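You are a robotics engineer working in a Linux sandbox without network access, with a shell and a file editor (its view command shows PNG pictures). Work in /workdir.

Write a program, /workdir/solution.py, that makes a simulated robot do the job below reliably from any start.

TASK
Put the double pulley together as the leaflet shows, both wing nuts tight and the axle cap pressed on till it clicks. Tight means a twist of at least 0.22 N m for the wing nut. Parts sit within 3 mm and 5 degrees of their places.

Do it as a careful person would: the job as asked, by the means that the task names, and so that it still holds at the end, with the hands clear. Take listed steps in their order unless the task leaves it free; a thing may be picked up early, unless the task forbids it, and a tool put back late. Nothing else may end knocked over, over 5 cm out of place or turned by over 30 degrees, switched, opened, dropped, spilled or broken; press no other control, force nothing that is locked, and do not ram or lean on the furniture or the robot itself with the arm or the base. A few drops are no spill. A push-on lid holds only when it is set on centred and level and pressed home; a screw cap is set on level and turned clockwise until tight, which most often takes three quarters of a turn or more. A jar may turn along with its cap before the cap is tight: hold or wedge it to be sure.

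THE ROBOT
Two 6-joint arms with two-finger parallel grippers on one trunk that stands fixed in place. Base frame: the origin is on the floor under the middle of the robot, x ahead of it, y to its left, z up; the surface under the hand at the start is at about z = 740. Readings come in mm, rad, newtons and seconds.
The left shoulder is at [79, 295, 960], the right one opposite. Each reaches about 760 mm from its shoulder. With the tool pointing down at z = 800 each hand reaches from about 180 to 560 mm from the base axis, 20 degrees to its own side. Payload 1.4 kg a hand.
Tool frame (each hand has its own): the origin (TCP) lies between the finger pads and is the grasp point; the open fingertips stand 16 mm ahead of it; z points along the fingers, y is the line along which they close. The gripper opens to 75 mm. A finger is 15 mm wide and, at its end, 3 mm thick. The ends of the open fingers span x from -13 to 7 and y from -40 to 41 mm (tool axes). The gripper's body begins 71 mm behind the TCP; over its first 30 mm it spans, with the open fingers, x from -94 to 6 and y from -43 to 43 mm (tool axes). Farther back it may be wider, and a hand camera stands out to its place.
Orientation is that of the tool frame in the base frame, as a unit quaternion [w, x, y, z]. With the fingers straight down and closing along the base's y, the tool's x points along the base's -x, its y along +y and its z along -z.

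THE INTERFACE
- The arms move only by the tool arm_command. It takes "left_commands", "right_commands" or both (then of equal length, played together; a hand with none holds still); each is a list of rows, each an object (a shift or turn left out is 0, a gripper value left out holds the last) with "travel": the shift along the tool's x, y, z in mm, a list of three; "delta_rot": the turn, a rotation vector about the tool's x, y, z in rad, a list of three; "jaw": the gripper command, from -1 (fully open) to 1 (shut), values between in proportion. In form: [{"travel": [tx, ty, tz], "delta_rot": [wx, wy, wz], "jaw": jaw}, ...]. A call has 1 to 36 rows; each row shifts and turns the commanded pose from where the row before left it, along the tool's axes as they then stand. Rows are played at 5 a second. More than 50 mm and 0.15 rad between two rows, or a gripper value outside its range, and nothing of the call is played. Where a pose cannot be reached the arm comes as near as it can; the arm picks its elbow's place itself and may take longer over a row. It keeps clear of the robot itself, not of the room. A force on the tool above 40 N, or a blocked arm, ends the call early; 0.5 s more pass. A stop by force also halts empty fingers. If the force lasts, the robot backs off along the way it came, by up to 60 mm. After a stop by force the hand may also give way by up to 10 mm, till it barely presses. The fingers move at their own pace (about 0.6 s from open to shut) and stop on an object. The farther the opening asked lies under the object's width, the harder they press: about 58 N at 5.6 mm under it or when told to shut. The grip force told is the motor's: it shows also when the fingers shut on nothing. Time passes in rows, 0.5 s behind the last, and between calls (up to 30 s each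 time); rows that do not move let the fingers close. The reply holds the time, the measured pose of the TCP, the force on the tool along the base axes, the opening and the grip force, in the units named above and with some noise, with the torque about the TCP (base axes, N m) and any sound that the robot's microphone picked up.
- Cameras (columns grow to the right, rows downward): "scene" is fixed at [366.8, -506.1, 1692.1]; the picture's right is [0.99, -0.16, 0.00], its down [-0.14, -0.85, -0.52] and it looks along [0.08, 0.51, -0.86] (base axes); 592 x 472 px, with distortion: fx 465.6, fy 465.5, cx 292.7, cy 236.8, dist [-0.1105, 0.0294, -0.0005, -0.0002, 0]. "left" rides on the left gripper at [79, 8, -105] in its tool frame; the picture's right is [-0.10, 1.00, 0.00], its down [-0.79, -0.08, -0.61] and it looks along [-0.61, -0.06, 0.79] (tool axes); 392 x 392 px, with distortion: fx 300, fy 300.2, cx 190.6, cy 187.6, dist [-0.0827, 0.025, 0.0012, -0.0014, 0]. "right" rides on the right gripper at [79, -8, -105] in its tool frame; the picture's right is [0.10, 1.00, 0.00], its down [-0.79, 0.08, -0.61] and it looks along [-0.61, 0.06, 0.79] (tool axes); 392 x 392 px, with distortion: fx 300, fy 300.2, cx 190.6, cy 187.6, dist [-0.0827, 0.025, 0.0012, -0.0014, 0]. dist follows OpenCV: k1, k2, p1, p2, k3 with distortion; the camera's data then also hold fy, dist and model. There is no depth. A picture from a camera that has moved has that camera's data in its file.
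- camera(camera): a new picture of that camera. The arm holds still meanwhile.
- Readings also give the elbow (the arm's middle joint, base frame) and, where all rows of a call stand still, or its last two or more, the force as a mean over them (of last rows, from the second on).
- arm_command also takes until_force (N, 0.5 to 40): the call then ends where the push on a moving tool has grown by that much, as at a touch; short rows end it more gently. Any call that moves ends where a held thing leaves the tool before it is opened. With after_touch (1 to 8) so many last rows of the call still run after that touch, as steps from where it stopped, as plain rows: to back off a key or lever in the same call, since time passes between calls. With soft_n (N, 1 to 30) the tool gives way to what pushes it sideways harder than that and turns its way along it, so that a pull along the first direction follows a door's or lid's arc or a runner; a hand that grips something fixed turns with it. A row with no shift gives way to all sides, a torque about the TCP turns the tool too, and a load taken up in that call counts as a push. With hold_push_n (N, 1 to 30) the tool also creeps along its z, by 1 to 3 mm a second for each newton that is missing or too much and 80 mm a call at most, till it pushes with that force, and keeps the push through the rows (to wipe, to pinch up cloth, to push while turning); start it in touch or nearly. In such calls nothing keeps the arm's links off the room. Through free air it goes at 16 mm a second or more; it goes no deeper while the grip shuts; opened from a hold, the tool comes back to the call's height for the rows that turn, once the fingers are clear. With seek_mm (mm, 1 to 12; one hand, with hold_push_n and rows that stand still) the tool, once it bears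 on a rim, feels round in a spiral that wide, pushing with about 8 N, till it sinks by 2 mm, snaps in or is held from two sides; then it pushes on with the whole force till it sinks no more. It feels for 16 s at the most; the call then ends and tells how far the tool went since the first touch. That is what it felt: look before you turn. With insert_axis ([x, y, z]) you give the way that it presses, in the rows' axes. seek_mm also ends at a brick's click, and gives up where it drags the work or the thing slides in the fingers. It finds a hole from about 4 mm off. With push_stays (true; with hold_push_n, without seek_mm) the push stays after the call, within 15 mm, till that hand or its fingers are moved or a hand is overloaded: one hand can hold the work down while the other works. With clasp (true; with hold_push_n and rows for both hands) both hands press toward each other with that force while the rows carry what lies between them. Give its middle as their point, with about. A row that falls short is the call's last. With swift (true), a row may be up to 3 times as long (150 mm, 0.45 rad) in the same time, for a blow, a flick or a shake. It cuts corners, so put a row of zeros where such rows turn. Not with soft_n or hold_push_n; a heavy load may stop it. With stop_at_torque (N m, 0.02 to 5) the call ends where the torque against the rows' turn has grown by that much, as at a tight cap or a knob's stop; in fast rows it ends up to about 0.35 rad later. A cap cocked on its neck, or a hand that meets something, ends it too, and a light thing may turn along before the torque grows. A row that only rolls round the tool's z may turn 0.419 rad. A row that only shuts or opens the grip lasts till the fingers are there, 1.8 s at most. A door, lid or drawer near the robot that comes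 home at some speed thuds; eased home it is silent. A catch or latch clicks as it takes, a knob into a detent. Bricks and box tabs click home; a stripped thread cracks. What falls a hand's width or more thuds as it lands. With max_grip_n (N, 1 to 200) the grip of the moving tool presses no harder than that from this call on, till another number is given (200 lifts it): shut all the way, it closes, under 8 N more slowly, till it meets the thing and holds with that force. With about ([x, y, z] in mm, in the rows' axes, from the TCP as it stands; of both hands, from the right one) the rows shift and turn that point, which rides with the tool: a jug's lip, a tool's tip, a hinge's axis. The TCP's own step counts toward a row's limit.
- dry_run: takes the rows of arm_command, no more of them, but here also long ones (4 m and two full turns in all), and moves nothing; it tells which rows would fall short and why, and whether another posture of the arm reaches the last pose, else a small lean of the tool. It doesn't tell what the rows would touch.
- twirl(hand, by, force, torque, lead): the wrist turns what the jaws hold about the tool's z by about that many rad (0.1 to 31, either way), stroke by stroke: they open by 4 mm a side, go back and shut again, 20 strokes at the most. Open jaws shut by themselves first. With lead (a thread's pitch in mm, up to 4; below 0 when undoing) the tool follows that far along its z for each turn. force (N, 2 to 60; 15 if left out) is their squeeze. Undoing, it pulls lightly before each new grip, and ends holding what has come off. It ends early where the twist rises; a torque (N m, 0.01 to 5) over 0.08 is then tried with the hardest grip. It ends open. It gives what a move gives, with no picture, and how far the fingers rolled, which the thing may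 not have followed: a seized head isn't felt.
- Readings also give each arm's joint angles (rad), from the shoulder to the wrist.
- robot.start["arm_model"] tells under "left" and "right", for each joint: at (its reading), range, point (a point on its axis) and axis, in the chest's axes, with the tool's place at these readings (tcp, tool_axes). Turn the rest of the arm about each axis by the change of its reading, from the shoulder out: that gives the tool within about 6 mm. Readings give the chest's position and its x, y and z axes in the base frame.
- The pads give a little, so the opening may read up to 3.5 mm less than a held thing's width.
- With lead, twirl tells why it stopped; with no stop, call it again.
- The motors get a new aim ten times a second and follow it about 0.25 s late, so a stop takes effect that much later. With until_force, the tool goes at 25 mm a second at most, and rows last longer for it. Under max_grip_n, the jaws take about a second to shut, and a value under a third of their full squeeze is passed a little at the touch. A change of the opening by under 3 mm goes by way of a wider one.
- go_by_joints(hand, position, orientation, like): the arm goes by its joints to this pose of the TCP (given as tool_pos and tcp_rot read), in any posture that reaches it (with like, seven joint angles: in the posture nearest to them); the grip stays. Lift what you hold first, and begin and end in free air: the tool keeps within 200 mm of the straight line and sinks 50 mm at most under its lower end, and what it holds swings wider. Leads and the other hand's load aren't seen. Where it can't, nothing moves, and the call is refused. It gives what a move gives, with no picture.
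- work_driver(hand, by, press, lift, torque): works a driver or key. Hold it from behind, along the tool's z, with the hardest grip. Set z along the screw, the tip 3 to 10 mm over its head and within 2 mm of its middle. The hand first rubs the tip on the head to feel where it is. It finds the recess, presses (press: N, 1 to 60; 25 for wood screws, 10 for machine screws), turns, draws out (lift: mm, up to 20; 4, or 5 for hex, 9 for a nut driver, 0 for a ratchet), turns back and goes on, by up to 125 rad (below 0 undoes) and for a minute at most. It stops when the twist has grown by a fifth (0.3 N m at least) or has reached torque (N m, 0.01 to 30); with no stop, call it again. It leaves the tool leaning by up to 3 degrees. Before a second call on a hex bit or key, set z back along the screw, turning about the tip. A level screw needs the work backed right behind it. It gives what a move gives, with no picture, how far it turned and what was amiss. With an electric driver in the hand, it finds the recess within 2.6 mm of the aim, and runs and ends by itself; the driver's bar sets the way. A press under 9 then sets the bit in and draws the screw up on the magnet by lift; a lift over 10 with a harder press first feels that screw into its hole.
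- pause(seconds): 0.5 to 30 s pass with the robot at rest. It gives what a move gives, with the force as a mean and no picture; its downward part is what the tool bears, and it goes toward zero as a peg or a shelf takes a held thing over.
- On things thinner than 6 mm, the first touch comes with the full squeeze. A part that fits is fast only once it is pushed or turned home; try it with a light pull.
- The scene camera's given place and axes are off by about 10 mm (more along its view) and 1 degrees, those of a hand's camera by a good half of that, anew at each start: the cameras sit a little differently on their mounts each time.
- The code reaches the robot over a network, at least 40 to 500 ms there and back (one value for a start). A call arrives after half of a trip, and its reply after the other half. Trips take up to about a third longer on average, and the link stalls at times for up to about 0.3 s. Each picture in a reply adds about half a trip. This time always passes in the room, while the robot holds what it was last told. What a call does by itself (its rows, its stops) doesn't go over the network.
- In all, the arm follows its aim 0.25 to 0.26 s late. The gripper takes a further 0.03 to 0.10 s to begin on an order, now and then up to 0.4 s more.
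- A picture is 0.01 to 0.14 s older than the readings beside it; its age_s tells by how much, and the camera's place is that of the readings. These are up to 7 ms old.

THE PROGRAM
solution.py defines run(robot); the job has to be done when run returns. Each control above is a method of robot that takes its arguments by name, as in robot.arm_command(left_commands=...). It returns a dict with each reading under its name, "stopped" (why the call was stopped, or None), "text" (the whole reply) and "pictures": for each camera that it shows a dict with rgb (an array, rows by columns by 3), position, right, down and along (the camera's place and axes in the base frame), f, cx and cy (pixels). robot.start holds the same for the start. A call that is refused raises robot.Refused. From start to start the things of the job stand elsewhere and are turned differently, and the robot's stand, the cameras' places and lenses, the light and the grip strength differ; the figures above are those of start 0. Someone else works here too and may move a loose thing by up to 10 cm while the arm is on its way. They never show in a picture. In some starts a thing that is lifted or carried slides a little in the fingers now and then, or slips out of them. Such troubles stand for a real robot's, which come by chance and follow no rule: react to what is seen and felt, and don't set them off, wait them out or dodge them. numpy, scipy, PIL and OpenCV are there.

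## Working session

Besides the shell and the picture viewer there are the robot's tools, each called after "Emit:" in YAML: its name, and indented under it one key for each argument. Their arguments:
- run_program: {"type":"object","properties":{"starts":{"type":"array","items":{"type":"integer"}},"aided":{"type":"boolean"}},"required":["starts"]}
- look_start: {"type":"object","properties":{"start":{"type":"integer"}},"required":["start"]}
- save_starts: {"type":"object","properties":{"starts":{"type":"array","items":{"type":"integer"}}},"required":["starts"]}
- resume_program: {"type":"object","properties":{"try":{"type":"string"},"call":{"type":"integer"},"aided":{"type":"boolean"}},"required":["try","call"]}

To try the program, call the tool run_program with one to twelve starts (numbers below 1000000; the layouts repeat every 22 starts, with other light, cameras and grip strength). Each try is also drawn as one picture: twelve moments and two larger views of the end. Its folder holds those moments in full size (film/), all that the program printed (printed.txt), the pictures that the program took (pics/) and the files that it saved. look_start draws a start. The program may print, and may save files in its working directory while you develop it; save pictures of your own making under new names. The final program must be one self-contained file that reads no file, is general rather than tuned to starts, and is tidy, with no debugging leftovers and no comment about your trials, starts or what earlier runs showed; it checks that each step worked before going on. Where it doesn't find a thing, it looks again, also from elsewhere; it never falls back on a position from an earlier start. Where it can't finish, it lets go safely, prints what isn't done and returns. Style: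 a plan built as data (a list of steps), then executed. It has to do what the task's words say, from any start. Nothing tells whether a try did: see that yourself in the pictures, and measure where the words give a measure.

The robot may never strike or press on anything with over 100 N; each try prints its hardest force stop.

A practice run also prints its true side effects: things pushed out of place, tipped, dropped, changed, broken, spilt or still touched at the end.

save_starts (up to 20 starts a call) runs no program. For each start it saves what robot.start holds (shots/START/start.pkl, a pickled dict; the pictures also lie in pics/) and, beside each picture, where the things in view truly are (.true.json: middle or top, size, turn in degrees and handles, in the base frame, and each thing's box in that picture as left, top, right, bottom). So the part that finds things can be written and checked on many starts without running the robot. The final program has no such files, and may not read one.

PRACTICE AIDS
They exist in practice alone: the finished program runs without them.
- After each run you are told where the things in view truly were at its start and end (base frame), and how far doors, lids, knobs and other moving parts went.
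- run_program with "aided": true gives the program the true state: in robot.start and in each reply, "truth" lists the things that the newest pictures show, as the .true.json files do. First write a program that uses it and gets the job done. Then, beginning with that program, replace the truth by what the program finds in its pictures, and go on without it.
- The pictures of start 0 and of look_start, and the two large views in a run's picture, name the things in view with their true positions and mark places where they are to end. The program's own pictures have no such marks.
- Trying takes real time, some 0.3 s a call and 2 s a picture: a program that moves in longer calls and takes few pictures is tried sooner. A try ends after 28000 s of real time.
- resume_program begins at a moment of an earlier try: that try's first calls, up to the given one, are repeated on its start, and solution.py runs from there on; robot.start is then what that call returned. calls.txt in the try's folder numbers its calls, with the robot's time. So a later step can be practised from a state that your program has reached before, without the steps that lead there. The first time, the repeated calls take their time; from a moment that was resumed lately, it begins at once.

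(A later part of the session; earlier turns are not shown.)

```bash
cd /workdir; cat src/f_grasp.py src/g_handle.py
```

```text
# --------------------------------------------------------------------------- choosing grasps

@dataclass(frozen=True)
class Grip:
    width: float                # across which the fingers close
    tip: float                  # height of the fingertips over the part's underside
    lengthwise: bool = False    # the pads must lie along the part's length


GRIPS = {
    "frame": Grip(8, 24), "spacer": Grip(16, 0), "wheel": Grip(52, 0), "cap": Grip(18, 0),
    "wing nut": Grip(16, 0, True), "eye plate": Grip(59, -6, True), "cheek plate": Grip(59, -6, True),
}
CAMERA_BODY, CAMERA_SIZE = np.array([81.5, 0.0, -128.0]), 22.0
LEANS = np.array([0, 6, 11, 18, 25, 32, 38, 43, 47, 51]) * DEG
SLIGHT_LEAN = 12 * DEG
RELEASE = 12.0                  # by how much the fingers open to let go


def clearance(tool, width, opening, obstacles):
    """Roughly how far the fingers and the camera stay from obstacles, given by their top edges."""
    local = tool.inverse()(obstacles)
    x, y, z = local.T
    up = TIP - z
    outside = opening / 2 + 3 + np.maximum(0.28 * up, 0.42 * up - 10)
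    fingers = np.max([x - 7, (z - 22 - x) * 0.7, -up, (np.abs(y) - outside) * 0.9, width / 2 - 3 - np.abs(y)], 0)
    return min(fingers.min(), np.linalg.norm(local - CAMERA_BODY, axis=1).min() - CAMERA_SIZE)


@dataclass
class Grasp:
    arm: Arm
    held: Pose                  # the part, seen from the tool
    width: float
    tip: float
    opening: float              # of the fingers on their way down
    makeshift: bool             # good enough to shift the part, but not to fit it
    cost: float

    def tool_for(self, pose):
        return pose @ self.held.inverse()

    def centre(self):
        """Takes it that the part lies midway between the fingers."""
        across = at_height(self.arm.pose.R[:, 1], 0) @ self.arm.pose.R
        self.held = self.held + across * -self.held.p[1] / across[1]

    def cost_at(self, pose, obstacles):
        """What speaks against setting the part down at a pose."""
        return grasp_cost(self.arm, self.tool_for(pose), self.width, self.width + RELEASE, obstacles)


def grasp_cost(arm, tool, width, opening, obstacles):
    """Small for a tool pose that is well within reach and clear of other things."""
    room = arm.room(tool)
    if room < 0:
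        return np.inf
    tight = max(0.0, 5 - clearance(tool, width, opening, obstacles))
    return 0.06 * tight ** 2 + 2 * max(0.0, 0.2 - room)


def approaches(part, outward):
    """Headings, leans and side leans from which a part can be gripped, and how askew it then lies."""
    headings = outward + np.arange(-110, 111, 10) * DEG
    if not GRIPS[part.kind].lengthwise:
        return [(heading, lean, 0, 0) for heading in headings for lean in LEANS]
    ways = [(part.pose.yaw + turn, lean, side * DEG, 0) for turn in (0, np.pi) for lean in LEANS
            for side in ((0,) if part.kind == "wing nut" else (0, 5, -5, 10, -10))]
    if part.kind == "wing nut":
        ways += [(heading, lean, 0, abs(wrapped(heading - part.pose.yaw, np.pi)))
                 for heading in headings for lean in LEANS[LEANS > SLIGHT_LEAN]]
    return ways


def grasps(arms, part, obstacles):
    """The ways to take hold of a part, the best one first. In a tray's corner it is nipped just above the rim."""
    grip, found = GRIPS[part.kind], []
    styles = [(grip.tip, 18, 0.6, 0), (grip.tip, 10, 0.6, 0.15), (grip.tip, 18, 1.05, 0.5)]
    over_rim = TRAY_RIM + 0.5 - part.pose.p[2]
    if 10 < over_rim < part.solids[0].top - 1:
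        styles.append((over_rim, 10, 0.6, 1.5))
    for arm in arms:
        outward = arm.bearing_of(part.pose.p)
        for heading, lean, side, skew in approaches(part, outward):
            axes = attitude(heading, lean) @ spin(0, side)
            effort = 2 * (lean + abs(side)) + (lean > SLIGHT_LEAN) + skew + 0.1 * abs(wrapped(heading - outward))
            for tip, spare, depth, penalty in styles:
                height = tip + TIP * np.cos(lean) + 6.5 * np.sin(lean)
                tool = Pose(part.pose.p + height * UP - depth * TIP * at_height(axes[:, 2], 0), axes)
                opening = min(FULL_OPENING, max(grip.width, 38 * np.sin(skew)) + spare)
                cost = grasp_cost(arm, tool, grip.width, opening, obstacles) + effort + penalty + apart(tool.p, arm.base.p) / 1000
                if cost < np.inf:
                    makeshift = lean > SLIGHT_LEAN or tip > grip.tip
                    found.append(Grasp(arm, tool.inverse() @ part.pose, grip.width, tip, opening, makeshift, cost))
    return sorted(found, key=lambda grasp: grasp.cost)


# --------------------------------------------------------------------------- handling parts

WORK_SPOT, WORK_HALF = np.array([300.0, 0.0, TABLE]), np.array([58.0, 132.0])
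HOVER = 32.0                    # height over a grasp from which the part is looked at
LOOK_LEVEL = 72.0               # of the fingertips when the hand looks at the pulley
TAP_OFFSETS = [np.zeros(3)] * 2 + [radius * direction(2.4 * count) for count, radius in enumerate(np.linspace(0.8, 2.6, 12))]

# Each hand's views of the table: swing toward the middle, distance from the arm's base,
# height, turn of the camera toward the middle, and lean of the fingers.
SURVEY = [
    (-50, 320, 860, 45, 0), (-30, 440, 900, 85, 0), (-20, 540, 860, 85, 20), (-10, 500, 860, 85, 20),
    (0, 500, 860, 85, 20), (10, 540, 860, 85, 20), (30, 540, 900, 85, 20), (40, 380, 900, 85, 0),
    (10, 380, 900, 85, 0), (-10, 320, 900, 85, 0), (-20, 220, 900, 0, 0), (-20, 440, 900, 0, 38),
    (-10, 540, 900, 0, 38), (10, 540, 900, 0, 38), (15, 400, 900, 0, 0), (50, 330, 890, 0, 0),
    (40, 260, 900, -45, 0), (30, 380, 860, -85, 0), (20, 540, 860, -85, 20), (-20, 500, 900, -85, 20),
    (0, 320, 900, -85, 0), (-30, 320, 900, -85, 0),
]


def turned(part, pose, degrees):
    """The poses to try for a part; a wing nut may be turned either way by up to so many degrees."""
    turns = range(-degrees, degrees + 1, 12) if part.kind == "wing nut" else [0]
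    return [pose @ Pose(np.zeros(3), spin(2, turn * DEG)) for turn in turns]


def best_outline(view, part, guesses, reach, rise=0.0, covers=()):
    turn = 0.0 if part.kind in ("spacer", "wheel", "cap") else 6 * DEG
    return max((fit_outline([view], part.solids, guess, reach, turn, rise, covers) for guess in guesses), key=lambda fit: fit[1])


def in_work_area(points, margin=0.0):
    return (np.abs(points - WORK_SPOT)[..., :2] < WORK_HALF + margin).all(-1)


class Handling:
    """The two arms, what is known of the table, and the skills to shift parts on it."""

    def __init__(self, robot):
        self.arms = [Arm(robot, name) for name in ("left", "right")]
        self.pulley, self.loose, self.trays = Part("frame"), [], []
        self.wanted = Counter(KIT)          # the parts that are still to be fitted
        self.snags, self.duds = [], []      # where the fingers met something, and where they found nothing
        self.carried = None                 # the part that is being carried, and its grasp
        self.seat = None                    # the place on the frame to which the present step has brought a part
        self.surveys = 0

    def other(self, arm):
        return self.arms[arm is self.arms[0]]

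    def obstacles(self, *but):
        return np.concatenate([part.outline() for part in [self.pulley, *self.loose] if part not in but]
                              + [tray.rim() for tray in self.trays] + self.snags + [np.zeros((1, 3))])

    def survey(self):
        """Looks over the whole table, each time from somewhat other places, and finds what is on it."""
        views, stagger = [], 5 * np.sin(2.4 * self.surveys)
        for arm in self.arms:
            self.other(arm).park()
            arm.rise()
            for swing, out, height, turn, lean in SURVEY:
                swing, turn = -arm.side * DEG * np.array([swing + stagger, turn])
                arm.go(Pose(at_height(arm.base.p + out * direction(swing), height), attitude(swing + turn, lean * DEG, swing)),
                       opening=FULL_OPENING)
                views.append(arm.look())
        if not self.surveys:
            calibrate(self.arms, views)
        self.surveys += 1
        table = TableMap(views)
        found, self.loose = table.parts(self.pulley)
        self.trays, self.snags = table.trays, []
        if not found:
            raise Lost("the frame is nowhere to be seen")
        self.pulley = found[0]

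    def stock(self, kind):
        """The surest loose parts of a kind, as many as are wanted."""

        def doubt(part):
            return 0.3 * sum(apart(part.pose.p, dud) < 15 for dud in self.duds) - part.merit

        return sorted((part for part in self.loose if part.kind == kind), key=doubt)[:self.wanted[kind]]

    def choose(self, kind):
        if not self.stock(kind):
            raise Lost(f"no {kind} is to be seen")
        return min(self.stock(kind), key=lambda part: apart(part.pose.p, self.pulley.pose.p) + 1000 * (part.merit < SURE_FIT))

    # Picking up and putting down

    def refit(self, view, part, covers=(), rise=0.0):
        """Corrects a part's pose from a view, searching farther round it if the outline is faint."""

        def fit(guesses, reach):
            return best_outline(view, part, guesses, reach, rise, covers)

        def shown(pose):
            return view.shows(replace(part, pose=pose).outline()).mean()

        pose, strength = fit(turned(part, part.pose, 84), 5)
        if strength < SURE_FIT:
            places = [part.pose + [x, y, 0] for x, y in product(range(-14, 15, 7), repeat=2)]
            guesses = [guess for place in places if shown(place) >= 0.8 * shown(part.pose) for guess in turned(part, place, 84)]
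            other, better = fit([fit(guesses, 4)[0]], 2)
            if better > strength + 0.05:
                pose, strength = other, better
        if strength < GOOD_FIT:
            raise Lost(f"the {part.kind} is not where it was")
        part.pose = pose

    def refit_pulley(self, view, pulley, covers=()):
        pulley.pose = pulley.pose.standing(TABLE)
        self.refit(view, pulley, covers, rise=1.5)

    def refit_held(self, view, part, grasp):
        """Sees how far a part has slid or turned between the fingers."""
        grasp.centre()
        part.pose, strength = best_outline(view, part, turned(part, view.tool @ grasp.held, 24), (5, 1), 2.0 * (grasp.tip != 0))
        if strength < GOOD_FIT:
            raise Lost(f"the {part.kind} does not lie well in the fingers")
        grasp.held = view.tool.inverse() @ part.pose

    def pick_up(self, part, grasp):
        """Closes the fingers on a part. Tells whether they hold it; if not, the grasp needs a second thought."""
        arm, planned = grasp.arm, part.pose
        self.other(arm).park()
        arm.fly(grasp.tool_for(planned) + HOVER * UP, grasp.opening)
        self.refit(arm.look(), part)
        if apart(part.pose.p, planned.p) > 10 or abs(wrapped(part.pose.yaw - planned.yaw)) > 15 * DEG:
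            return False
        goal = grasp.tool_for(part.pose)
        on_floor = part.pose.p[2] + grasp.tip < TRAY_FLOOR + 2
        for height in (16, 6 - min(grasp.tip, 0)) if on_floor else (16, 7, 2, 0):
            arm.steer(goal + height * UP)
        if on_floor:
            arm.touch_down(16)
        short, tips = arm.pose.p[2] - goal.p[2], arm.pose([[0, side * (grasp.opening / 2 + 2), TIP] for side in (-1, 1)])
        if short < 6.5 - min(grasp.tip, 0):
            arm.set_jaws(0)
            if arm.opening < grasp.width - 4:
                raise Lost(f"the fingers did not close on the {part.kind}")
            if arm.opening < grasp.width + 0.3 or part.kind == "wing nut" and grasp.makeshift:
                self.carried, grasp.held = (part, grasp), arm.pose.inverse() @ (part.pose + short * UP * (grasp.tip == 0))
                grasp.centre()
                return True
            arm.set_jaws(max(grasp.opening, arm.opening + RELEASE))
        self.snags.append(tips)
        return False

    def let_go(self, arm):
        held, self.carried = arm.opening, None
        arm.set_jaws(held + RELEASE + 1)
        if arm.opening < held + RELEASE / 3:
            raise Trouble(f"the {arm.name} hand's fingers are hemmed in")
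        arm.shift(HOVER * UP, travel=12)

    def put_down(self, part, grasp, pose):
        arm, goal = grasp.arm, grasp.tool_for(pose)
        arm.fly(goal + 25 * UP)
        arm.steer(goal + (7 - min(grasp.tip, 0)) * UP)
        arm.touch_down(20)
        part.pose = (arm.pose @ grasp.held).standing(pose.p[2])
        arm.shift(4 * UP)
        self.let_go(arm)

    def free_spots(self, part, near, margin):
        """Places on the bare table with room for a part, the one nearest to a place first."""
        spots = np.array([(x, y, TABLE) for x in range(250, 520, 20) for y in range(-420, 421, 20)])
        room = spatial.cKDTree(self.obstacles(part)[:, :2]).query(spots[:, :2])[0]
        taken = [tray.holds(spots) for tray in self.trays] + [in_work_area(spots, margin - 15), room < margin]
        spots = spots[~np.any(taken, 0)]
        return spots[np.argsort(apart(spots, near))]

    def bring_near(self, part, grasp):
        """Sets a held part down where the same hand can take it again from straight above."""
        arm, obstacles = grasp.arm, self.obstacles(part)
        size = apart(part.outline(), part.pose.p).max()
        for margin in (30, 20, 12):
            for spot in self.free_spots(part, arm.base.p + 380 * direction(-0.3 * arm.side), size + margin):
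                ahead = arm.bearing_of(spot) - grasp.tool_for(Pose(spot)).heading
                for turn in (0, 20, -20, 40, -40, 60, -60) if 230 < apart(spot, arm.base.p) < 440 else ():
                    pose = Pose(spot, spin(2, ahead + turn * DEG))
                    if grasp.cost_at(pose, obstacles) < 0.1:
                        return self.put_down(part, grasp, pose)
        raise Trouble(f"there is no room to set the {part.kind} down")

    def take(self, part, makeshift=False):
        """Picks a part up. Unless a makeshift grasp will do, it is brought nearer first if need be."""
        try:
            for _ in range(8):
                found = grasps(self.arms, part, self.obstacles(part))
                if not found:
                    raise Trouble(f"the {part.kind} is out of reach")
                if self.pick_up(part, found[0]):
                    if makeshift or not found[0].makeshift:
                        return found[0]
                    self.bring_near(part, found[0])
            raise Trouble(f"no good hold was found on the {part.kind}")
        except Trouble:
            self.duds.append(part.pose.p)
            raise

    def free_hands(self):
        """Sets down what is still carried, lets go of all else and lifts both hands."""
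        for _ in range(3):
            try:
                if self.carried and self.carried[1].arm.opening > 2:
                    self.bring_near(*self.carried)
                self.carried = None
                for arm in self.arms:
                    if not arm.parked:
                        arm.relax()
                        arm.set_jaws(arm.opening + RELEASE)
                        arm.rise()
                return
            except Trouble as trouble:
                print(f"While freeing the hands: {trouble}.")

    # Fitting parts

    def seat_turn(self, part, grasp, post, level):
        """How a held part is best turned against the frame for the hand to set it on a post."""
        spot, outline = np.array([post * POST_SPACING, 0, level + 2]), self.pulley.outline()
        obstacles = np.r_[self.obstacles(part, self.pulley), outline[apart(outline, self.pulley.pose(spot)) > POST + 1]]

        def cost(turn):
            pose = self.pulley.pose @ Pose(spot, spin(2, turn))
            return 3 * grasp.cost_at(pose, obstacles) + 0.3 * abs(grasp.tool_for(pose).R[:, 0] @ self.pulley.pose.R[:, 0])

        return min(np.arange(0, 360, 180 if "plate" in part.kind else 10) * DEG, key=cost)

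    def line_up(self, part, grasp, over, offset):
        """Steers a held part by sight till it hangs just over the posts; over(gap) is the tool's pose for that."""
        arm, blind = grasp.arm, "plate" in part.kind

        def measure():
            view = arm.look()
            self.refit_held(view, part, grasp)
            self.refit_pulley(view, self.pulley, [(part.solids, part.pose)])

        if blind:
            aside = over(0).R[:, 1] * np.sign(over(0).R[0, 1])
            for distance in (82, 70):       # the way back takes up the joints' play
                arm.steer(over(18) + distance * at_height(aside, 0), travel=25)
            measure()
            arm.steer(over(16) + offset, travel=25)
        else:
            arm.steer(over(12) + offset)
            measure()
        arm.steer(over(6) + offset)
        arm.steer(over(2.5) + offset)
        for _ in range(3):
            if not blind:
                measure()
            if apart(arm.pose.p, over(0).p + offset) < 0.8:
                break
            arm.steer(over(2.5) + offset, level=True)

    def find_post(self, part, grasp, seat, top):
        """Taps a held part on a post till it slides on."""
        arm = grasp.arm

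        def over(gap):
            return grasp.tool_for(self.pulley.pose @ Pose(at_height(seat.p, top + gap), seat.R))

        self.seat = seat
        arm.fly(over(26))
        for offset in TAP_OFFSETS:
            self.line_up(part, grasp, over, offset)
            arm.shift(-(arm.pose.p[2] - over(-8).p[2]) * UP, travel=2.5)
            gap = arm.pose.p[2] - over(0).p[2]
            if gap < -3.0:
                self.carried = None
                return
            if grasp.tip == 0:
                sight = grasp.held.p - arm.true_mount.p
                grasp.held.p += sight * gap / sight[2]
            arm.shift(24 * UP)
        raise Trouble(f"the {part.kind} does not go onto its post")

    def slide_down(self, part, arm, goal):
        """Lowers a part along its post, and eases it aside where it catches."""
        for count in range(12):
            aside = 1.5 * direction(2.4 * count) * (count > 0)
            free, height = arm.lag(), np.inf
            while goal.p[2] + 2.5 < arm.pose.p[2] < height - 2:
                height = arm.pose.p[2]
                arm.steer(Pose(at_height(goal.p + aside, max(height - 9, goal.p[2])), goal.R), travel=4)
            if arm.pose.p[2] < goal.p[2] + 4 and apart(arm.pose.p, goal.p) < 6:
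                return
            arm.shift((arm.lag() - free + 4) * UP)
        raise Trouble(f"the {part.kind} does not go down its post")

    def on_post(self, post, level=0.0):
        return self.pulley.pose([post * POST_SPACING, 0, level])

    def upright(self, post, level):
        """The pose of a hand that looks straight ahead, with its fingertips at a level about a post."""
        return Pose(self.on_post(post, level + TIP), attitude(0.0))

    def hover(self, post, opening):
        """Brings the nearer hand over a post, ready to look at it, and parks the other."""
        arm = min(self.arms, key=lambda arm: apart(self.on_post(post), arm.base.p))
        self.other(arm).park()
        arm.fly(self.upright(post, LOOK_LEVEL), opening)
        return arm

    def may_be_on(self, kind):
        """Whether an earlier go at the present step took a part to the frame that is no longer lying about."""
        return self.seat is not None and sum(part.merit > SURE_FIT for part in self.stock(kind)) < self.wanted[kind]

    def sits(self, arm, kind, least):
        """Looks whether a part sits on its seat, and counts it to the pulley if so."""
        solids = [solid.moved(self.seat.p[0], self.seat.p[2], self.seat.R[0, 0] < 0) for solid in SHAPES[kind]]
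        view, whole = arm.look(), replace(self.pulley, fitted=self.pulley.fitted + solids)
        self.refit_pulley(view, whole)
        if fit_outline([view], solids, whole.pose, 0.6, covers=[(whole.solids, whole.pose)])[1] < least:
            return False
        self.pulley = whole
        return True

    def slip_on(self, kind, post, level):
        """Slips a part down a post, or a plate down all three, onto what is there already."""
        if not (self.may_be_on(kind) and self.sits(self.hover(post, FULL_OPENING), kind, 0.42)):
            part = self.choose(kind)
            grasp = self.take(part)
            seat = Pose([post * POST_SPACING, 0, level], spin(2, self.seat_turn(part, grasp, post, level)))
            self.find_post(part, grasp, seat, POST_TOP[1 if "plate" in kind else post])
            self.slide_down(part, grasp.arm, grasp.tool_for(self.pulley.pose @ seat) + 2 * UP)
            self.let_go(grasp.arm)
            self.loose.remove(part)
            if not self.sits(grasp.arm, kind, GOOD_FIT):
                raise Lost(f"the {kind} does not sit in its place")
        self.wanted[kind] -= 1

    def clear_work_area(self):
        """Shifts aside the parts that lie where the frame is to stand."""
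        for kind in KIT:
            for part in self.stock(kind):
                if in_work_area(part.outline()).any():
                    self.bring_near(part, self.take(part, makeshift=True))

    def set_out_frame(self):
        """Stands the frame crosswise between the arms."""
        self.clear_work_area()
        frame = self.pulley
        for _ in range(3):
            obstacles = self.obstacles(frame)
            options = [(grasp, Pose(WORK_SPOT, spin(2, turn * np.pi / 2)))
                       for grasp in grasps(self.arms, frame, obstacles)[:150] for turn in (1, -1)]
            if not options:
                raise Trouble("the frame is out of reach")
            grasp, pose = min(options, key=lambda option: option[0].cost + option[0].cost_at(option[1], obstacles))
            if self.pick_up(frame, grasp):
                break
        else:
            raise Trouble("no good hold was found on the frame")
        self.put_down(frame, grasp, pose)
        self.refit_pulley(grasp.arm.look(), frame)
        if apart(frame.pose.p, pose.p) > 20 or abs(wrapped(frame.pose.yaw - pose.yaw)) > 20 * DEG:
            raise Trouble("the frame did not come to stand where it should")
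```

```bash
cd /workdir; cat src/h_fasten.py src/i_plan.py
```

```text
# --------------------------------------------------------------------------- nuts and cap

STACK_TOP = 40.0                # level of the cheek plate's face over the frame's underside
NUT_START, CAP_START = 47.0, 42.0       # levels of a nut and of the cap when they are just set on
SEATED, TIGHT = 0.12, 0.28      # N m, beyond what the wrist reads while the nut runs freely
WING_ROOM = 52.0                # opening at which the fingers pass round the wings


class Assembly(Handling):
    """Adds the skills that fasten the pulley."""

    def see_nut(self, arm, post):
        """The level of the nut on a post and the bearing of its wings, or None if it has no nut."""
        view = arm.look()
        self.refit_pulley(view, self.pulley)

        def fit(level, wings):
            return fit_outline([view], SHAPES["wing nut"], Pose(self.on_post(post, level), spin(2, wings)), 0.5, 6 * DEG)

        guesses = product(np.arange(STACK_TOP, NUT_START + 1), np.arange(0, 180, 12) * DEG)
        level, wings = max(guesses, key=lambda guess: fit(*guess)[1])
        pose, strength = fit(level, wings)
        _, _, red, yellow = tones(view.colours(pose([6 * AROUND + SHAPES["wing nut"][0].top * UP])))
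        bare_plate = np.mean(red - yellow.clip(0) > 0.2) > 0.42
        return (level, pose.yaw) if strength > GOOD_FIT and not bare_plate else None

    def start_nut(self, post):
        """Sets a wing nut on a post and turns it into the thread."""
        if not (self.may_be_on("wing nut") and self.see_nut(self.hover(post, WING_ROOM), post)):
            part = self.choose("wing nut")
            grasp = self.take(part)
            arm = grasp.arm
            turn = arm.bearing_of(self.on_post(post)) + 70 * DEG - grasp.tool_for(self.pulley.pose).heading
            self.find_post(part, grasp, Pose([post * POST_SPACING, 0, NUT_START], spin(2, turn)), POST_TOP[post])
            start = arm.aimed
            arm.move([arm.as_read(Pose(start.p, spin(2, -angle) @ start.R)) for angle in np.linspace(0, 150, 20)[1:] * DEG])
            arm.shift(4 * UP)
            self.let_go(arm)
            self.loose.remove(part)
            if not self.see_nut(arm, post):
                raise Lost("the wing nut is not on its post")
        self.wanted["wing nut"] -= 1

    def hold_ring(self, arm, end):
        """Nips the eye plate's ring at one end, leaning well out of the other hand's way, and straightens the pulley."""
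        ring = max(self.pulley.fitted, key=lambda solid: end * solid.circles[:, 0].mean() * (not solid.hole))
        (x, radius), inward = ring.circles[0], self.pulley.pose.yaw + (np.pi if end > 0 else 0)
        tips, obstacles = self.pulley.pose([x + end, 0, ring.bottom - 6]), self.obstacles(self.pulley)
        poses = [Pose(tips, attitude(inward, lean * DEG)) @ Pose([0, 0, -TIP]) for lean in (51, 49, 47)]
        pose = min(poses, key=lambda pose: grasp_cost(arm, pose, 2 * radius, 2 * radius + 20, obstacles))
        arm.fly(pose + 40 * UP, 2 * radius + 20)
        for height in (12, 0):
            arm.steer(pose + height * UP)
        arm.set_jaws(0)
        if abs(arm.opening - 2 * radius + 1) > 3:
            raise Lost("the fingers did not close on the eye plate's ring")
        now = self.pulley.pose
        straight = Pose(at_height(WORK_SPOT, now.p[2]), spin(2, np.sign(now.yaw) * np.pi / 2))
        if apart(now(np.outer([-1, 1], [POST_SPACING, 0, 0])), straight(np.outer([-1, 1], [POST_SPACING, 0, 0]))).max() > 10:
            held = arm.pose.inverse() @ now
            arm.steer(straight @ held.inverse(), travel=4)
            arm.relax()
            self.pulley.pose = (arm.pose @ held).standing(TABLE)

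    def wring(self, arm, ahead, idle):
        """Turns a gripped nut on in small steps, till it is tight or the wrist is at its end. Gives the twist."""
        arm.set_jaws(0)
        twists = [0.0, 0.0]
        while np.median(twists[-3:]) < TIGHT and wrapped(arm.pose.heading - ahead) > -100 * DEG and len(twists) < 50:
            arm.shift(np.zeros(3), turn=-np.interp(twists[-1] - TIGHT, [-0.1, 0, 0.1], [6, 3, 1]) * DEG * UP)
            twists.append(arm.torque - idle)
        arm.relax()
        return np.median(twists[-3:])

    def run_down(self, arm, post, level, wings):
        """Turns a nut clockwise, half a turn for each grip, till it is tight. The fingertips first feel for the plate."""
        arm.steer(self.upright(post, STACK_TOP + 7))
        if not arm.touch_down(16):
            raise Lost("the fingers do not find the cheek plate")
        height = arm.pose.p[2] + 5.5
        centre = at_height(self.on_post(post), height)
        arm.steer(Pose(centre, attitude(0.0)))
        ahead, twist, idling = arm.bearing_of(centre), SEATED * (level < STACK_TOP + 3), [0.06]
        start = ahead + 10 * DEG + wrapped(wings - ahead - 10 * DEG, np.pi)
        for _ in range(20):
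            arm.twist(Pose(centre, attitude(start)), WING_ROOM, 0.42)
            centre[2] += 0.7 * (height - arm.pose.p[2])
            if twist < SEATED and arm.twist(Pose(centre, attitude(ahead - 90 * DEG)), 0, 0.3, stop_at_torque=0.33):
                idling.append(arm.torque)
            else:
                twist = self.wring(arm, ahead, max(np.median(idling), 0.04))
            if arm.opening < GRIPS["wing nut"].width - 4:
                raise Lost("the fingers did not close on the wing nut")
            if twist >= TIGHT:
                return
            start = min(wrapped(arm.pose.heading - ahead), -70 * DEG) + ahead + np.pi
        raise Trouble("the wing nut does not get tight")

    def tighten(self, post):
        """Screws a wing nut down and tight while the other hand holds the pulley."""
        if self.wanted["wing nut"]:
            self.start_nut(post)
        arm = self.hover(post, WING_ROOM)
        holder = self.other(arm)
        self.refit_pulley(arm.look(), self.pulley)
        arm.shift(12 * UP)
        self.hold_ring(holder, -post)
        arm.steer(self.upright(post, LOOK_LEVEL))
        seen = self.see_nut(arm, post)
        if not seen:
            self.wanted["wing nut"], self.seat = 1, None
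            raise Lost("the wing nut has come off its post")
        self.run_down(arm, post, *seen)
        arm.set_jaws(WING_ROOM)
        arm.shift(HOVER * UP, travel=12)
        holder.relax()
        holder.set_jaws(holder.opening + 20)
        holder.shift(-25 * holder.pose.R[:, 2])
        holder.park()
        seen = self.see_nut(arm, post)
        if not seen or seen[0] > STACK_TOP + 2:
            raise Trouble("the wing nut is not down on the plate")

    def set_cap(self):
        for arm in self.arms:
            arm.clicks = 0
        self.slip_on("cap", 0, CAP_START)

    def press_cap(self):
        """Grips the cap, which sits on the axle, with the fingertips clear of the plate and presses till it clicks."""
        arm = self.hover(0, GRIPS["cap"].width + 18)
        self.refit_pulley(arm.look(), self.pulley)
        for level in (17, 6):
            arm.steer(self.upright(0, STACK_TOP + level))
        arm.set_jaws(0)
        if abs(arm.opening - GRIPS["cap"].width + 1) > 3:
            raise Lost("the fingers did not close on the cap")
        arm.press(45)
        arm.set_jaws(GRIPS["cap"].width + RELEASE)
        arm.shift(HOVER * UP, travel=12)
        if not any(arm.clicks for arm in self.arms):
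            raise Trouble("the cap did not click")
        self.refit_pulley(arm.look(), self.pulley)


# --------------------------------------------------------------------------- the plan

@dataclass(frozen=True)
class Step:
    text: str
    skill: callable
    arguments: tuple = ()


PLAN = [
    Step("stand the frame between the arms", Assembly.set_out_frame),
    Step("put a lower spacer on the first post", Assembly.slip_on, ("spacer", -1, 4)),
    Step("put a lower spacer on the second post", Assembly.slip_on, ("spacer", 1, 4)),
    Step("put the lower wheel on the axle", Assembly.slip_on, ("wheel", 0, 4)),
    Step("lay the eye plate on", Assembly.slip_on, ("eye plate", 0, 18)),
    Step("put an upper spacer on the first post", Assembly.slip_on, ("spacer", -1, 22)),
    Step("put an upper spacer on the second post", Assembly.slip_on, ("spacer", 1, 22)),
    Step("put the upper wheel on the axle", Assembly.slip_on, ("wheel", 0, 22)),
    Step("lay the cheek plate on", Assembly.slip_on, ("cheek plate", 0, 36)),
    Step("start a wing nut on the first post", Assembly.start_nut, (-1,)),
    Step("start a wing nut on the second post", Assembly.start_nut, (1,)),
    Step("tighten the first wing nut", Assembly.tighten, (-1,)),
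    Step("tighten the second wing nut", Assembly.tighten, (1,)),
    Step("set the cap on the axle", Assembly.set_cap),
    Step("press the cap till it clicks", Assembly.press_cap),
]
ATTEMPTS = 5


def carry_out(job, step):
    """Does one step. After any trouble the hands are freed and the table is surveyed anew for the next go."""
    job.seat = None
    for attempt in range(ATTEMPTS):
        try:
            if attempt or not job.surveys:
                job.survey()
            step.skill(job, *step.arguments)
            return True
        except Trouble as trouble:
            print(f"Trying to {step.text}: {trouble}.")
            job.free_hands()
    return False


def run(robot):
    job, steps = Assembly(robot), list(PLAN)
    while steps and carry_out(job, steps[0]):
        steps.pop(0)
    try:
        for arm in job.arms:
            arm.park()
    except Trouble as trouble:
        print(f"While withdrawing: {trouble}.")
    if steps:
        print("Not done: " + "; ".join(step.text for step in steps) + ".")
    else:
        print("The pulley is put together, its wing nuts are tight and its cap has clicked.")
```

```bash
cd /workdir; cat src/c_view.py src/cc_shapes.py src/d_find.py
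```

```text
# --------------------------------------------------------------------------- pictures

class View:
    """A picture of a hand's camera, with the means to go between pixels and places."""

    def __init__(self, arm, picture, joints):
        self.arm, self.joints, self.opening = arm, joints, arm.opening
        self.rgb = np.asarray(picture["rgb"])
        self.focal = np.array([picture["f"], picture.get("fy", picture["f"])])
        self.centre = np.array([picture["cx"], picture["cy"]])
        self.distortion = np.array(picture.get("dist", np.zeros(5)), float)
        self.relocate()

    def relocate(self):
        """Takes up the arm's present calibration."""
        self.tool = Pose(*self.arm.true_tool(self.joints))
        self.camera = self.tool @ self.arm.true_mount

    def pixels(self, points):
        seen = (np.asarray(points, float) - self.camera.p) @ self.camera.R
        x, y = np.moveaxis(np.clip(seen[..., :2] / np.maximum(seen[..., 2:], 1e-3), -1.5, 1.5), -1, 0)
        k1, k2, p1, p2, _ = self.distortion
        r = x * x + y * y
        radial = 1 + k1 * r + k2 * r * r
        return np.stack([x * radial + 2 * p1 * x * y + p2 * (r + 2 * x * x),
                         y * radial + 2 * p2 * x * y + p1 * (r + 2 * y * y)], -1) * self.focal + self.centre

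    def sights(self, pixels):
        """Directions, in the camera's axes, in which these pixels look."""
        pixels = np.asarray(pixels, float)
        flat = cv2.undistortPoints(((pixels - self.centre) / self.focal).reshape(-1, 1, 2), np.eye(3), self.distortion)
        return np.c_[flat[:, 0], np.ones(len(flat))].reshape(pixels.shape[:-1] + (3,))

    def lift(self, pixels, z):
        """Where the lines of sight through these pixels meet the level z."""
        rays = self.sights(pixels) @ self.camera.R.T
        return self.camera.p + rays * ((z - self.camera.p[2]) / rays[..., 2:])

    def sample(self, points):
        pixels = self.pixels(points).astype(np.float32)
        seen = cv2.remap(self.rgb.astype(np.float32), pixels.reshape(-1, pixels.shape[-2], 2), None,
                         cv2.INTER_CUBIC, borderMode=cv2.BORDER_REPLICATE)
        return seen.clip(0).reshape(pixels.shape[:-1] + (3,))

    def colours(self, points):
        """The picture's colours at these places, on a logarithmic scale that has the table's wood at zero."""
        return np.log(self.sample(points) + 8) - self.arm.wood

    def shows(self, points):
        """Whether places are in the picture and not behind the hand's own fingers."""
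        pixels = self.pixels(points)
        inside = (pixels > 1).all(-1) & (pixels < np.array(self.rgb.shape[1::-1]) - 2).all(-1)
        eye = self.arm.true_mount.p
        x, y, z = np.moveaxis(self.tool.inverse()(points) - eye, -1, 0)
        x, z = np.minimum(x, -1e-3), np.maximum(z, 1e-3)
        enter = (7.5 - eye[0]) / x
        leave = np.minimum((TIP + 0.5 - eye[2]) / z, (eye[0] - eye[2] + 22) / (z - x))
        depth = TIP - eye[2] - enter * z
        thickness = 4.5 + np.maximum(0.25 * depth, 0.5 * depth - 4)
        finger = ((enter < np.minimum(leave, 1)) & (np.abs(eye[1] + leave * y) > self.opening / 2 - 0.7)
                  & (np.abs(eye[1] + enter * y) < self.opening / 2 + thickness))
        return inside & ~finger & (depth < 72)

    def steepness(self, points):
        """Sine of the angle at which the camera looks down on places, and their distance."""
        ray = self.camera.p - points
        distance = np.linalg.norm(ray, axis=-1)
        return ray[..., 2] / distance, distance


def level_grid(centre, half, step=1.0):
    """Places on a level square; rows go along y, columns along x."""
    offsets = np.arange(-half, half + step / 2, step)
    return centre + np.stack([*np.meshgrid(offsets, offsets), np.zeros((len(offsets),) * 2)], -1)


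def wood_colour(views):
    """The table's colour in one camera's pictures."""
    colours = np.log(np.concatenate([view.rgb[:230:4, ::4].reshape(-1, 3) for view in views]) + 8.0)
    warmth = colours[:, 0] - colours[:, 2]
    low, high = np.percentile(warmth, [50, 80])
    return np.median(colours[(warmth >= low) & (warmth <= high)], 0)


def tones(colours):
    """Brightness, greyness, redness and yellowness of colours; all are zero for the wood."""
    red, green, blue = np.moveaxis(colours, -1, 0)
    return colours.mean(-1), blue - red, red - green, green - blue


def blend(views, points):
    """The colours at places, taken mostly from the views that see them steeply and from near."""
    total, weights = np.zeros(points.shape), np.full(points.shape[:-1], 1e-12)
    for view in views:
        steep, distance = view.steepness(points)
        weight = (200 * steep ** 3 / distance) ** 2 * view.shows(points)
        if weight.any():
            total += weight[..., None] * view.colours(points)
            weights += weight
    return total / weights[..., None]


# --------------------------------------------------------------------------- the parts' shapes

TABLE, TRAY_FLOOR, TRAY_RIM, RAILS = 740.0, 744.0, 754.0, 758.0
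TRAY_HALF = np.array([120.0, 130.0])
BORE, POST, POST_SPACING = 4.15, 4.0, 50.0        # radii of the holes and the posts
POST_TOP = {-1: 52.0, 0: 48.0, 1: 52.0}
GOOD_FIT, SURE_FIT = 0.33, 0.45                   # strengths of outlines that may be there, and that surely are
KIT = {"spacer": 4, "wheel": 2, "eye plate": 1, "cheek plate": 1, "wing nut": 2, "cap": 1}


class Solid:
    """An upright prism over the hull of circles (x, radius) on the x axis, or such a hole."""

    def __init__(self, circles, bottom, top, hole=False):
        self.circles, self.bottom, self.top, self.hole = np.array(circles, float), bottom, top, hole
        x, radius = self.circles.T
        ways = direction(np.linspace(0, 2 * np.pi, 361))
        outermost = np.argmax(ways[:, :1] * x + radius, 1)
        rim = ways * radius[outermost, None] + np.outer(x[outermost], [1, 0, 0])
        along = np.r_[0, np.cumsum(np.linalg.norm(np.diff(rim, axis=0), axis=1))]
        stops = np.linspace(0, along[-1], int(4 * np.sqrt(along[-1])), endpoint=False)
        self.points = np.array([np.interp(stops, along, column) for column in rim.T]).T
        self.normals = direction(np.interp(stops, along, np.linspace(0, 2 * np.pi, 361)))

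    def moved(self, x, z, reverse=False):
        return Solid(self.circles * [-1 if reverse else 1, 1] + [x, 0], self.bottom + z, self.top + z, self.hole)

    def edges(self, eye):
        """Points and level normals of the outline that is seen from the eye."""
        if self.hole:
            return self.points + (self.top + 0.01) * UP, self.normals
        facing = np.sum(self.normals * (eye - self.points), 1) > 0
        points = [self.points + self.top * UP, self.points[facing] + self.bottom * UP]
        normals = [self.normals, self.normals[facing]]
        heights = np.arange(self.bottom + 2, self.top - 1, 2.0)
        for index in np.flatnonzero(facing != np.roll(facing, 1)):
            points.append(self.points[index] + np.outer(heights, UP))
            normals.append(np.tile(self.normals[index], (len(heights), 1)))
        return np.concatenate(points), np.concatenate(normals)

    def hides(self, points, eye):
        hidden = np.zeros(len(points), bool)
        for z in [] if self.hole else np.linspace(self.bottom, self.top, 2 + int(self.top - self.bottom) // 4):
            crossing = points + (eye - points) * (z - points[:, 2:]) / (eye[2] - points[:, 2:])
            outside = crossing @ self.normals.T - np.sum(self.points * self.normals, 1)
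            hidden |= (z >= points[:, 2]) & (outside.max(1) < -0.3)
        return hidden


def disc(radius, bottom, top, x=0.0, hole=False):
    return Solid([(x, radius)], bottom, top, hole)


PLATE = Solid([(-POST_SPACING, 14), (0, 29.5), (POST_SPACING, 14)], 0, 4)
PLATE_HOLES = [disc(BORE, 0, 4, post * POST_SPACING, hole=True) for post in (-1, 0, 1)]
SHAPES = {
    "frame": [PLATE] + [disc(POST, 4, top - 0.6, post * POST_SPACING) for post, top in POST_TOP.items()],
    "cheek plate": [PLATE, *PLATE_HOLES],
    "eye plate": [PLATE, *PLATE_HOLES, disc(14, 0, 4, 74), disc(7.3, 0, 4, 74, hole=True),
                  disc(21, 0, 4, -82), disc(13, 0, 4, -82, hole=True)],
    "spacer": [disc(8, 0, 14), disc(BORE, 0, 14, hole=True)],
    "wheel": [disc(26, 0, 13), disc(BORE, 0, 13, hole=True)],
    "wing nut": [disc(7.9, 0, 11), disc(4, 0, 11, hole=True),
                 Solid([(-17, 1.7), (-10, 1.7)], 10, 19), Solid([(10, 1.7), (17, 1.7)], 10, 19)],
    "cap": [disc(9, 0, 12)],
}


@dataclass(eq=False)
class Part:
    kind: str
    pose: Pose = None           # of the middle of its underside
    fitted: list = field(default_factory=list)      # solids of the parts that were put on it
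    merit: float = 0.0          # how surely it was recognised

    @property
    def solids(self):
        return SHAPES[self.kind] + self.fitted

    def outline(self):
        return self.pose(np.concatenate([solid.points + solid.top * UP for solid in self.solids]))

    def covers(self, place, margin=0.0):
        hull = cv2.convexHull(self.outline()[:, :2].astype(np.float32))
        return cv2.pointPolygonTest(hull, (float(place[0]), float(place[1])), True) > -margin


@dataclass
class Tray:
    pose: Pose                  # of its middle, at the height of its rim

    def rim(self):
        return self.pose(np.r_[rectangle(TRAY_HALF), rectangle(TRAY_HALF - 4)])

    def holds(self, points):
        return (np.abs(self.pose.inverse()(points)[..., :2]) < TRAY_HALF).all(-1)


def visible_edges(view, solids, pose, covers):
    """The edges of solids at a pose that a view shows; covers are other (solids, pose) in the way."""
    eye = pose.inverse()(view.camera.p)
    edges = [solid.edges(eye) for solid in solids]
    points = pose(np.concatenate([points for points, _ in edges]))
    normals = np.concatenate([normals for _, normals in edges]) @ pose.R.T
    seen = view.shows(points)
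    for others, other_pose in [(solids, pose), *covers]:
        to_other = other_pose.inverse()
        for solid in others:
            seen[seen] = ~solid.hides(to_other(points[seen]), to_other(view.camera.p))
    return points[seen], normals[seen]


def edge_strength(view, points, normals, offsets):
    """How much of an edge the picture has at each offset across each edge point, from 0 to 1."""
    colours = view.sample(points[:, None] + normals[:, None] * offsets[:, None])
    blur = 0.3 / (offsets[1] - offsets[0])
    slope = np.linalg.norm(ndimage.gaussian_filter1d(colours, blur, axis=1, order=1), axis=-1) * blur
    slope /= ndimage.gaussian_filter1d(colours.mean(-1), 5 * blur, axis=1) + 25
    return slope / (ndimage.maximum_filter1d(slope, int(12 * blur), axis=1) + 0.04)


def fit_outline(views, solids, pose, reach=4.0, turn=0.0, rise=0.0, covers=()):
    """Slides, turns and raises a shape till its edges lie on those of the views.

    reach is how far it may slide, or a pair: along and across the way that the camera looks.
    Returns the pose and the mean strength of the edges there.
    """
    axes = spin(2, views[0].tool.heading)
    size = max(np.abs(solid.points).max() for solid in solids)
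    middle = pose(UP * max(solid.top for solid in solids) / 2)
    ray = (views[0].camera.p - middle) / (views[0].camera.p - middle)[2]
    step, span = 0.1, 1.5 * np.max(reach) + size * turn + 3
    offsets = np.arange(-span, span, step)
    strengths, effects = [np.zeros((1, len(offsets)))], [np.zeros((1, 4))]
    for view in views:
        points, normals = visible_edges(view, solids, pose, covers)
        if len(points):
            strengths.append(edge_strength(view, points, normals, offsets))
            sight = (view.camera.p - points) / (view.camera.p - points)[:, 2:]
            effects.append(np.c_[normals @ axes[:, :2], np.cross(points - pose.p, normals)[:, 2] / size,
                                 np.sum(normals * (ray - sight), 1)])
    strengths, effects = np.concatenate(strengths), np.concatenate(effects)
    limits, best = np.r_[np.broadcast_to(reach, 2), turn * size, rise], np.zeros(4)
    rows = np.arange(len(effects))
    for pitch, extent in (([0.5, 0.5, 0.6, 1.5], limits), ([0.2, 0.2, 0.2, 0.5], [0.6, 0.6, 0.6, 1.5]),
                          ([0.05, 0.05, 0.07, 0.2], [0.2, 0.2, 0.21, 0.6])):
        ranges = [np.arange(-round(e / p), round(e / p) + 1) * p * (limit > 0) for p, e, limit in zip(pitch, extent, limits)]
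        trials = best + np.stack(np.meshgrid(*map(np.unique, ranges)), -1).reshape(-1, 4)
        trials[:, 3] = trials[:, 3].clip(-rise, rise)
        scores = np.concatenate([
            strengths[rows, np.rint((part @ effects.T + span) / step).astype(int).clip(0, len(offsets) - 1)].mean(1)
            for part in np.array_split(trials, len(trials) // 2000 + 1)])
        best = trials[np.argmax(scores)]
    return Pose(pose.p + axes[:, :2] @ best[:2] + best[3] * ray, spin(2, best[2] / size) @ pose.R), scores.max()


# --------------------------------------------------------------------------- finding things

BORE_LEVEL = 756.0              # about the height of the holes of parts that lie about
TABLE_EDGE = 212.0              # nearer than this stands the robot itself
AROUND = direction(np.arange(32) * np.pi / 16)


def survey_grid(view):
    """A level grid over what a view sees of the table, and where on it the view is good."""
    grid = level_grid(at_height(view.lift([view.centre[0], 110], BORE_LEVEL), BORE_LEVEL), 260)
    steep, distance = view.steepness(grid)
    return grid, view.shows(grid) & (steep > 0.45) & (distance < 400)


def ring_offsets(radius, count=12):
    return np.round(radius * direction(np.arange(count) * 2 * np.pi / count)[:, 1::-1]).astype(int)


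def peaks(score, least, spacing=9):
    return map(tuple, np.argwhere((score == ndimage.maximum_filter(score, spacing)) & (score > least)))


def centre_bore(view, place):
    """Centres on a dark hole. Gives its place, its radius and how far from round it is."""
    radii = np.arange(1.5, 6.6, 0.1)
    shape = np.c_[AROUND[:, :2], np.ones(len(AROUND))]
    place, spoke = np.array(place, float), np.arange(len(AROUND))
    for _ in range(4):
        light = np.exp(view.colours(place + AROUND[:, None] * radii[:, None]).max(-1))
        half = (light[:, :8].mean() + light[:, 38:48].mean(1)) / 2
        index = np.argmax(light > half[:, None], 1).clip(1)
        before, after = light[spoke, index - 1], light[spoke, index]
        edge = radii[index - 1] + 0.1 * np.clip((half - before) / (after - before + 1e-6), 0, 1)
        fit = np.linalg.lstsq(shape, edge, rcond=None)[0]
        place[:2] += fit[:2]
    return place, fit[2], np.std(edge - shape @ fit)


def bore_kind(view, place):
    """The kind of part that a hole belongs to, told by the colours on rings round it."""
    light, grey, red, yellow = tones(view.colours(place + AROUND * np.array([6.3, 10, 12, 20, 32])[:, None, None]))
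    step = np.median(light[1]) - np.median(light[0])
    if np.median(red[:2] - yellow[:2].clip(0)) > 0.2:
        return "cheek plate"
    if np.ptp(np.percentile(light[1], [15, 85])) < 0.35:
        if np.percentile(light[3], 25) > np.percentile(light[4], 75) + 0.12 and step > -0.05:
            return "wheel"
        if abs(step) < 0.1 and np.median(yellow[0]) < 0.1:
            return "eye plate"
    return "spacer" if np.percentile(yellow[:3], 94) > 0.17 else "wing nut"


@dataclass
class Sighting:
    """A part's hole in one view."""
    view: View
    kind: str
    pixel: np.ndarray

    def place(self, z=BORE_LEVEL):
        return self.view.lift(self.pixel, z)


def bores_in(view):
    grid, good = survey_grid(view)
    light = view.colours(grid).max(-1)
    sharp = cv2.GaussianBlur(light, (0, 0), 0.7)
    rim = np.min([np.roll(sharp, offset, (0, 1)) for offset in ring_offsets(6)], 0)
    score = (rim - cv2.GaussianBlur(light, (0, 0), 1.2)) * ndimage.binary_erosion(good, iterations=7)
    found = []
    for at in peaks(score, 0.35):
        place, radius, unround = centre_bore(view, grid[at])
        if unround < 0.35 and 2.9 < radius < 5.1:
            found.append(Sighting(view, bore_kind(view, place), view.pixels(place)))
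    return found


def groups_of(sightings, gate):
    """Sorts sightings into groups whose lines of sight meet in one hole."""
    groups, tracks = [], []
    for sighting in sorted(sightings, key=lambda s: s.view.steepness(s.place())[1]):
        track = sighting.place(np.arange(748.0, 765.0, 2.0)[:, None])
        distances = [apart(track, others).mean(0).min() for others in tracks]
        if min(distances, default=gate) < gate:
            groups[np.argmin(distances)].append(sighting)
            tracks[np.argmin(distances)].append(track)
        else:
            groups.append([sighting])
            tracks.append([track])
    return groups


def kind_of(group):
    return max((sighting.kind for sighting in group), key=[sighting.kind for sighting in group].count)


def place_of(group, z=BORE_LEVEL):
    places = [sighting.place(z) for sighting in group]
    return np.average(places, 0, [sighting.view.steepness(place)[1] ** -4 for sighting, place in zip(group, places)])


class TableMap:
    """The table from above, put together from the views of a survey, and the things on it."""

    STEP = 2.0

    def __init__(self, views):
        self.views = views
        x, y = np.meshgrid(np.arange(170, 800, self.STEP), np.arange(-640, 641, self.STEP), indexing="ij")
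        self.grid = np.stack([x, y, np.full(x.shape, TABLE + 7)], -1)
        self.light, self.grey, self.red, self.yellow = tones(cv2.GaussianBlur(blend(views, self.grid), (0, 0), 0.7))
        self.trays = self.find_trays()

    def patches(self, mask, width, smallest, largest):
        """The places of each patch of a mask that is that wide, and of an area between two bounds."""
        brush = cv2.getStructuringElement(cv2.MORPH_ELLIPSE, (int(width / self.STEP) | 1,) * 2)
        labels, count = ndimage.label(cv2.morphologyEx(ndimage.binary_fill_holes(mask).astype(np.uint8), cv2.MORPH_OPEN, brush))
        patches = [self.grid[labels == label] for label in range(1, count + 1)]
        return [patch for patch in patches if smallest < len(patch) * self.STEP ** 2 < largest]

    def find_trays(self):
        trays = []
        for patch in self.patches(self.grey > 0.3, 80, 0.8 * 4 * TRAY_HALF.prod(), 1.4 * 4 * TRAY_HALF.prod()):
            middle, size, angle = cv2.minAreaRect(patch[:, :2].astype(np.float32))
            guess = Pose(at_height(middle, TRAY_RIM), spin(2, (angle + 90 * (size[0] > size[1])) * DEG))
            if max(size) < 2 * TRAY_HALF.max() + 60:
                trays.append(self.fit_tray(guess))
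        return trays

    def fit_tray(self, guess):
        """Shifts and turns a tray till it is greyest just inside its rim and least so just outside."""
        inside, outside = (np.concatenate([rectangle(TRAY_HALF + sign * gap) for gap in (1, 4, 8)]) for sign in (-1, 1))

        def contrast(pose):
            cells = (pose(np.array([inside, outside])) - self.grid[0, 0])[..., :2] / self.STEP
            grey = ndimage.map_coordinates(self.grey, cells.transpose(2, 0, 1), order=1).clip(0.1, 0.5)
            return np.mean(grey[0] - grey[1])

        guess = max((guess, guess @ Pose(np.zeros(3), spin(2, np.pi / 2))), key=contrast)
        for pitch in (6, 3, 1.5, 0.7):
            guess = max((Pose(guess.p + [x, y, 0], spin(2, turn / 130) @ guess.R)
                         for x, y, turn in product(np.arange(-2, 3) * pitch, repeat=3)), key=contrast)
        return Tray(guess)

    def floor(self, place):
        return TRAY_FLOOR if any(tray.holds(place) for tray in self.trays) else TABLE

    def rest(self, kind, place):
        """The height at which a part lies when it is laid out."""
        floor = self.floor(place)
        return RAILS if "plate" in kind and floor > TABLE else floor

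    def best_fit(self, part, guesses, reach=3.0, turn=0.0, credit=0.0):
        """The part at the guess that fits the nearest views best, in a list that is empty if none fits."""
        fits = [(None, 0.0)]
        for guess in guesses:
            outline = replace(part, pose=guess).outline()
            worth = np.array([np.divide(*view.steepness(guess.p)) * view.shows(outline).mean() ** 2 for view in self.views])
            views = [self.views[index] for index in np.argsort(-worth)[:3] if worth[index] >= 0.8 * worth.max()]
            fits.append(fit_outline(views, part.solids, guess, reach, turn))
        pose, strength = max(fits, key=lambda fit: fit[1])
        return [replace(part, pose=pose, merit=strength + credit)] if strength > GOOD_FIT else []

    def plate_guesses(self, groups):
        for z in (TABLE, RAILS):
            for a, b in permutations([place_of(group, z + 4) for group in groups], 2):
                for first, second in ((-1, 0), (0, 1), (-1, 1)):
                    if abs(apart(a, b) - (second - first) * POST_SPACING) < 4:
                        middle = a - first * (b - a) / (second - first)
                        yield Pose(at_height(middle, max(z, self.floor(middle))), spin(2, bearing(b - a)))

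    def bored_parts(self):
        """The parts that lie with their holes up."""
        groups, parts = groups_of([sighting for view in self.views for sighting in bores_in(view)], 8), []
        for kind in ("eye plate", "cheek plate"):
            guesses = distinct(self.plate_guesses([group for group in groups if kind_of(group) == kind]))
            parts += self.best_fit(Part(kind), guesses, turn=2 * DEG, credit=0.2)
        for group in sorted(groups, key=len, reverse=True):
            kind, floor = kind_of(group), self.floor(place_of(group))
            place = at_height(place_of(group, floor + SHAPES[kind][0].top), floor)
            if "plate" not in kind and not any(part.covers(place, 4) for part in parts):
                turns = np.arange(0, 180, 12 if kind == "wing nut" else 180) * DEG
                parts += self.best_fit(Part(kind), [Pose(place, spin(2, turn)) for turn in turns],
                                       reach=2.0, credit=0.05 * min(len(group), 4))
        return parts

    def pulley_guesses(self, others):
        for patch in self.patches((self.red > 0.25) | (self.grey > 0.3), 16, 2500, 15000):
            middle = patch.mean(0)
            along = np.linalg.svd(patch - middle, full_matrices=False)[2][0]
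            if not any(part.covers(middle) for part in others):
                yield from (Pose(at_height(middle, TABLE), spin(2, bearing(way))) for way in (along, -along))

    def caps(self, others):
        """What looks like the cap: dark round spots that are neither coloured nor on other parts."""
        around = np.percentile([np.roll(self.light, offset, (0, 1)) for offset in ring_offsets(18 / self.STEP)], 30, axis=0)
        darkness = (around - cv2.GaussianBlur(self.light, (0, 0), 2)) * (self.yellow < 0.1) * (self.red < 0.1)
        found = []
        for at in peaks(darkness, 0.5):
            spot = at_height(self.grid[at], self.floor(self.grid[at]))
            if spot[0] > TABLE_EDGE and not any(part.covers(spot, 6) for part in others):
                shaded = any(part.covers(spot, 25) for part in others if "plate" in part.kind)
                found += self.best_fit(Part("cap"), [Pose(spot)], 4, credit=0.5 * min(darkness[at] - 0.7, 0.5) - 0.2 * shaded)
        return found

    def parts(self, pulley):
        """The pulley as it stands so far, if it is found, and all loose parts."""
        loose = self.bored_parts()
        found = self.best_fit(pulley, [pulley.pose] if pulley.pose else [], 5, 4 * DEG)
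        found = found or self.best_fit(pulley, self.pulley_guesses(loose), 8, 8 * DEG)
        loose = [part for part in loose if not any(whole.covers(part.pose.p) for whole in found)]
        return found, loose + self.caps(found + loose)
```

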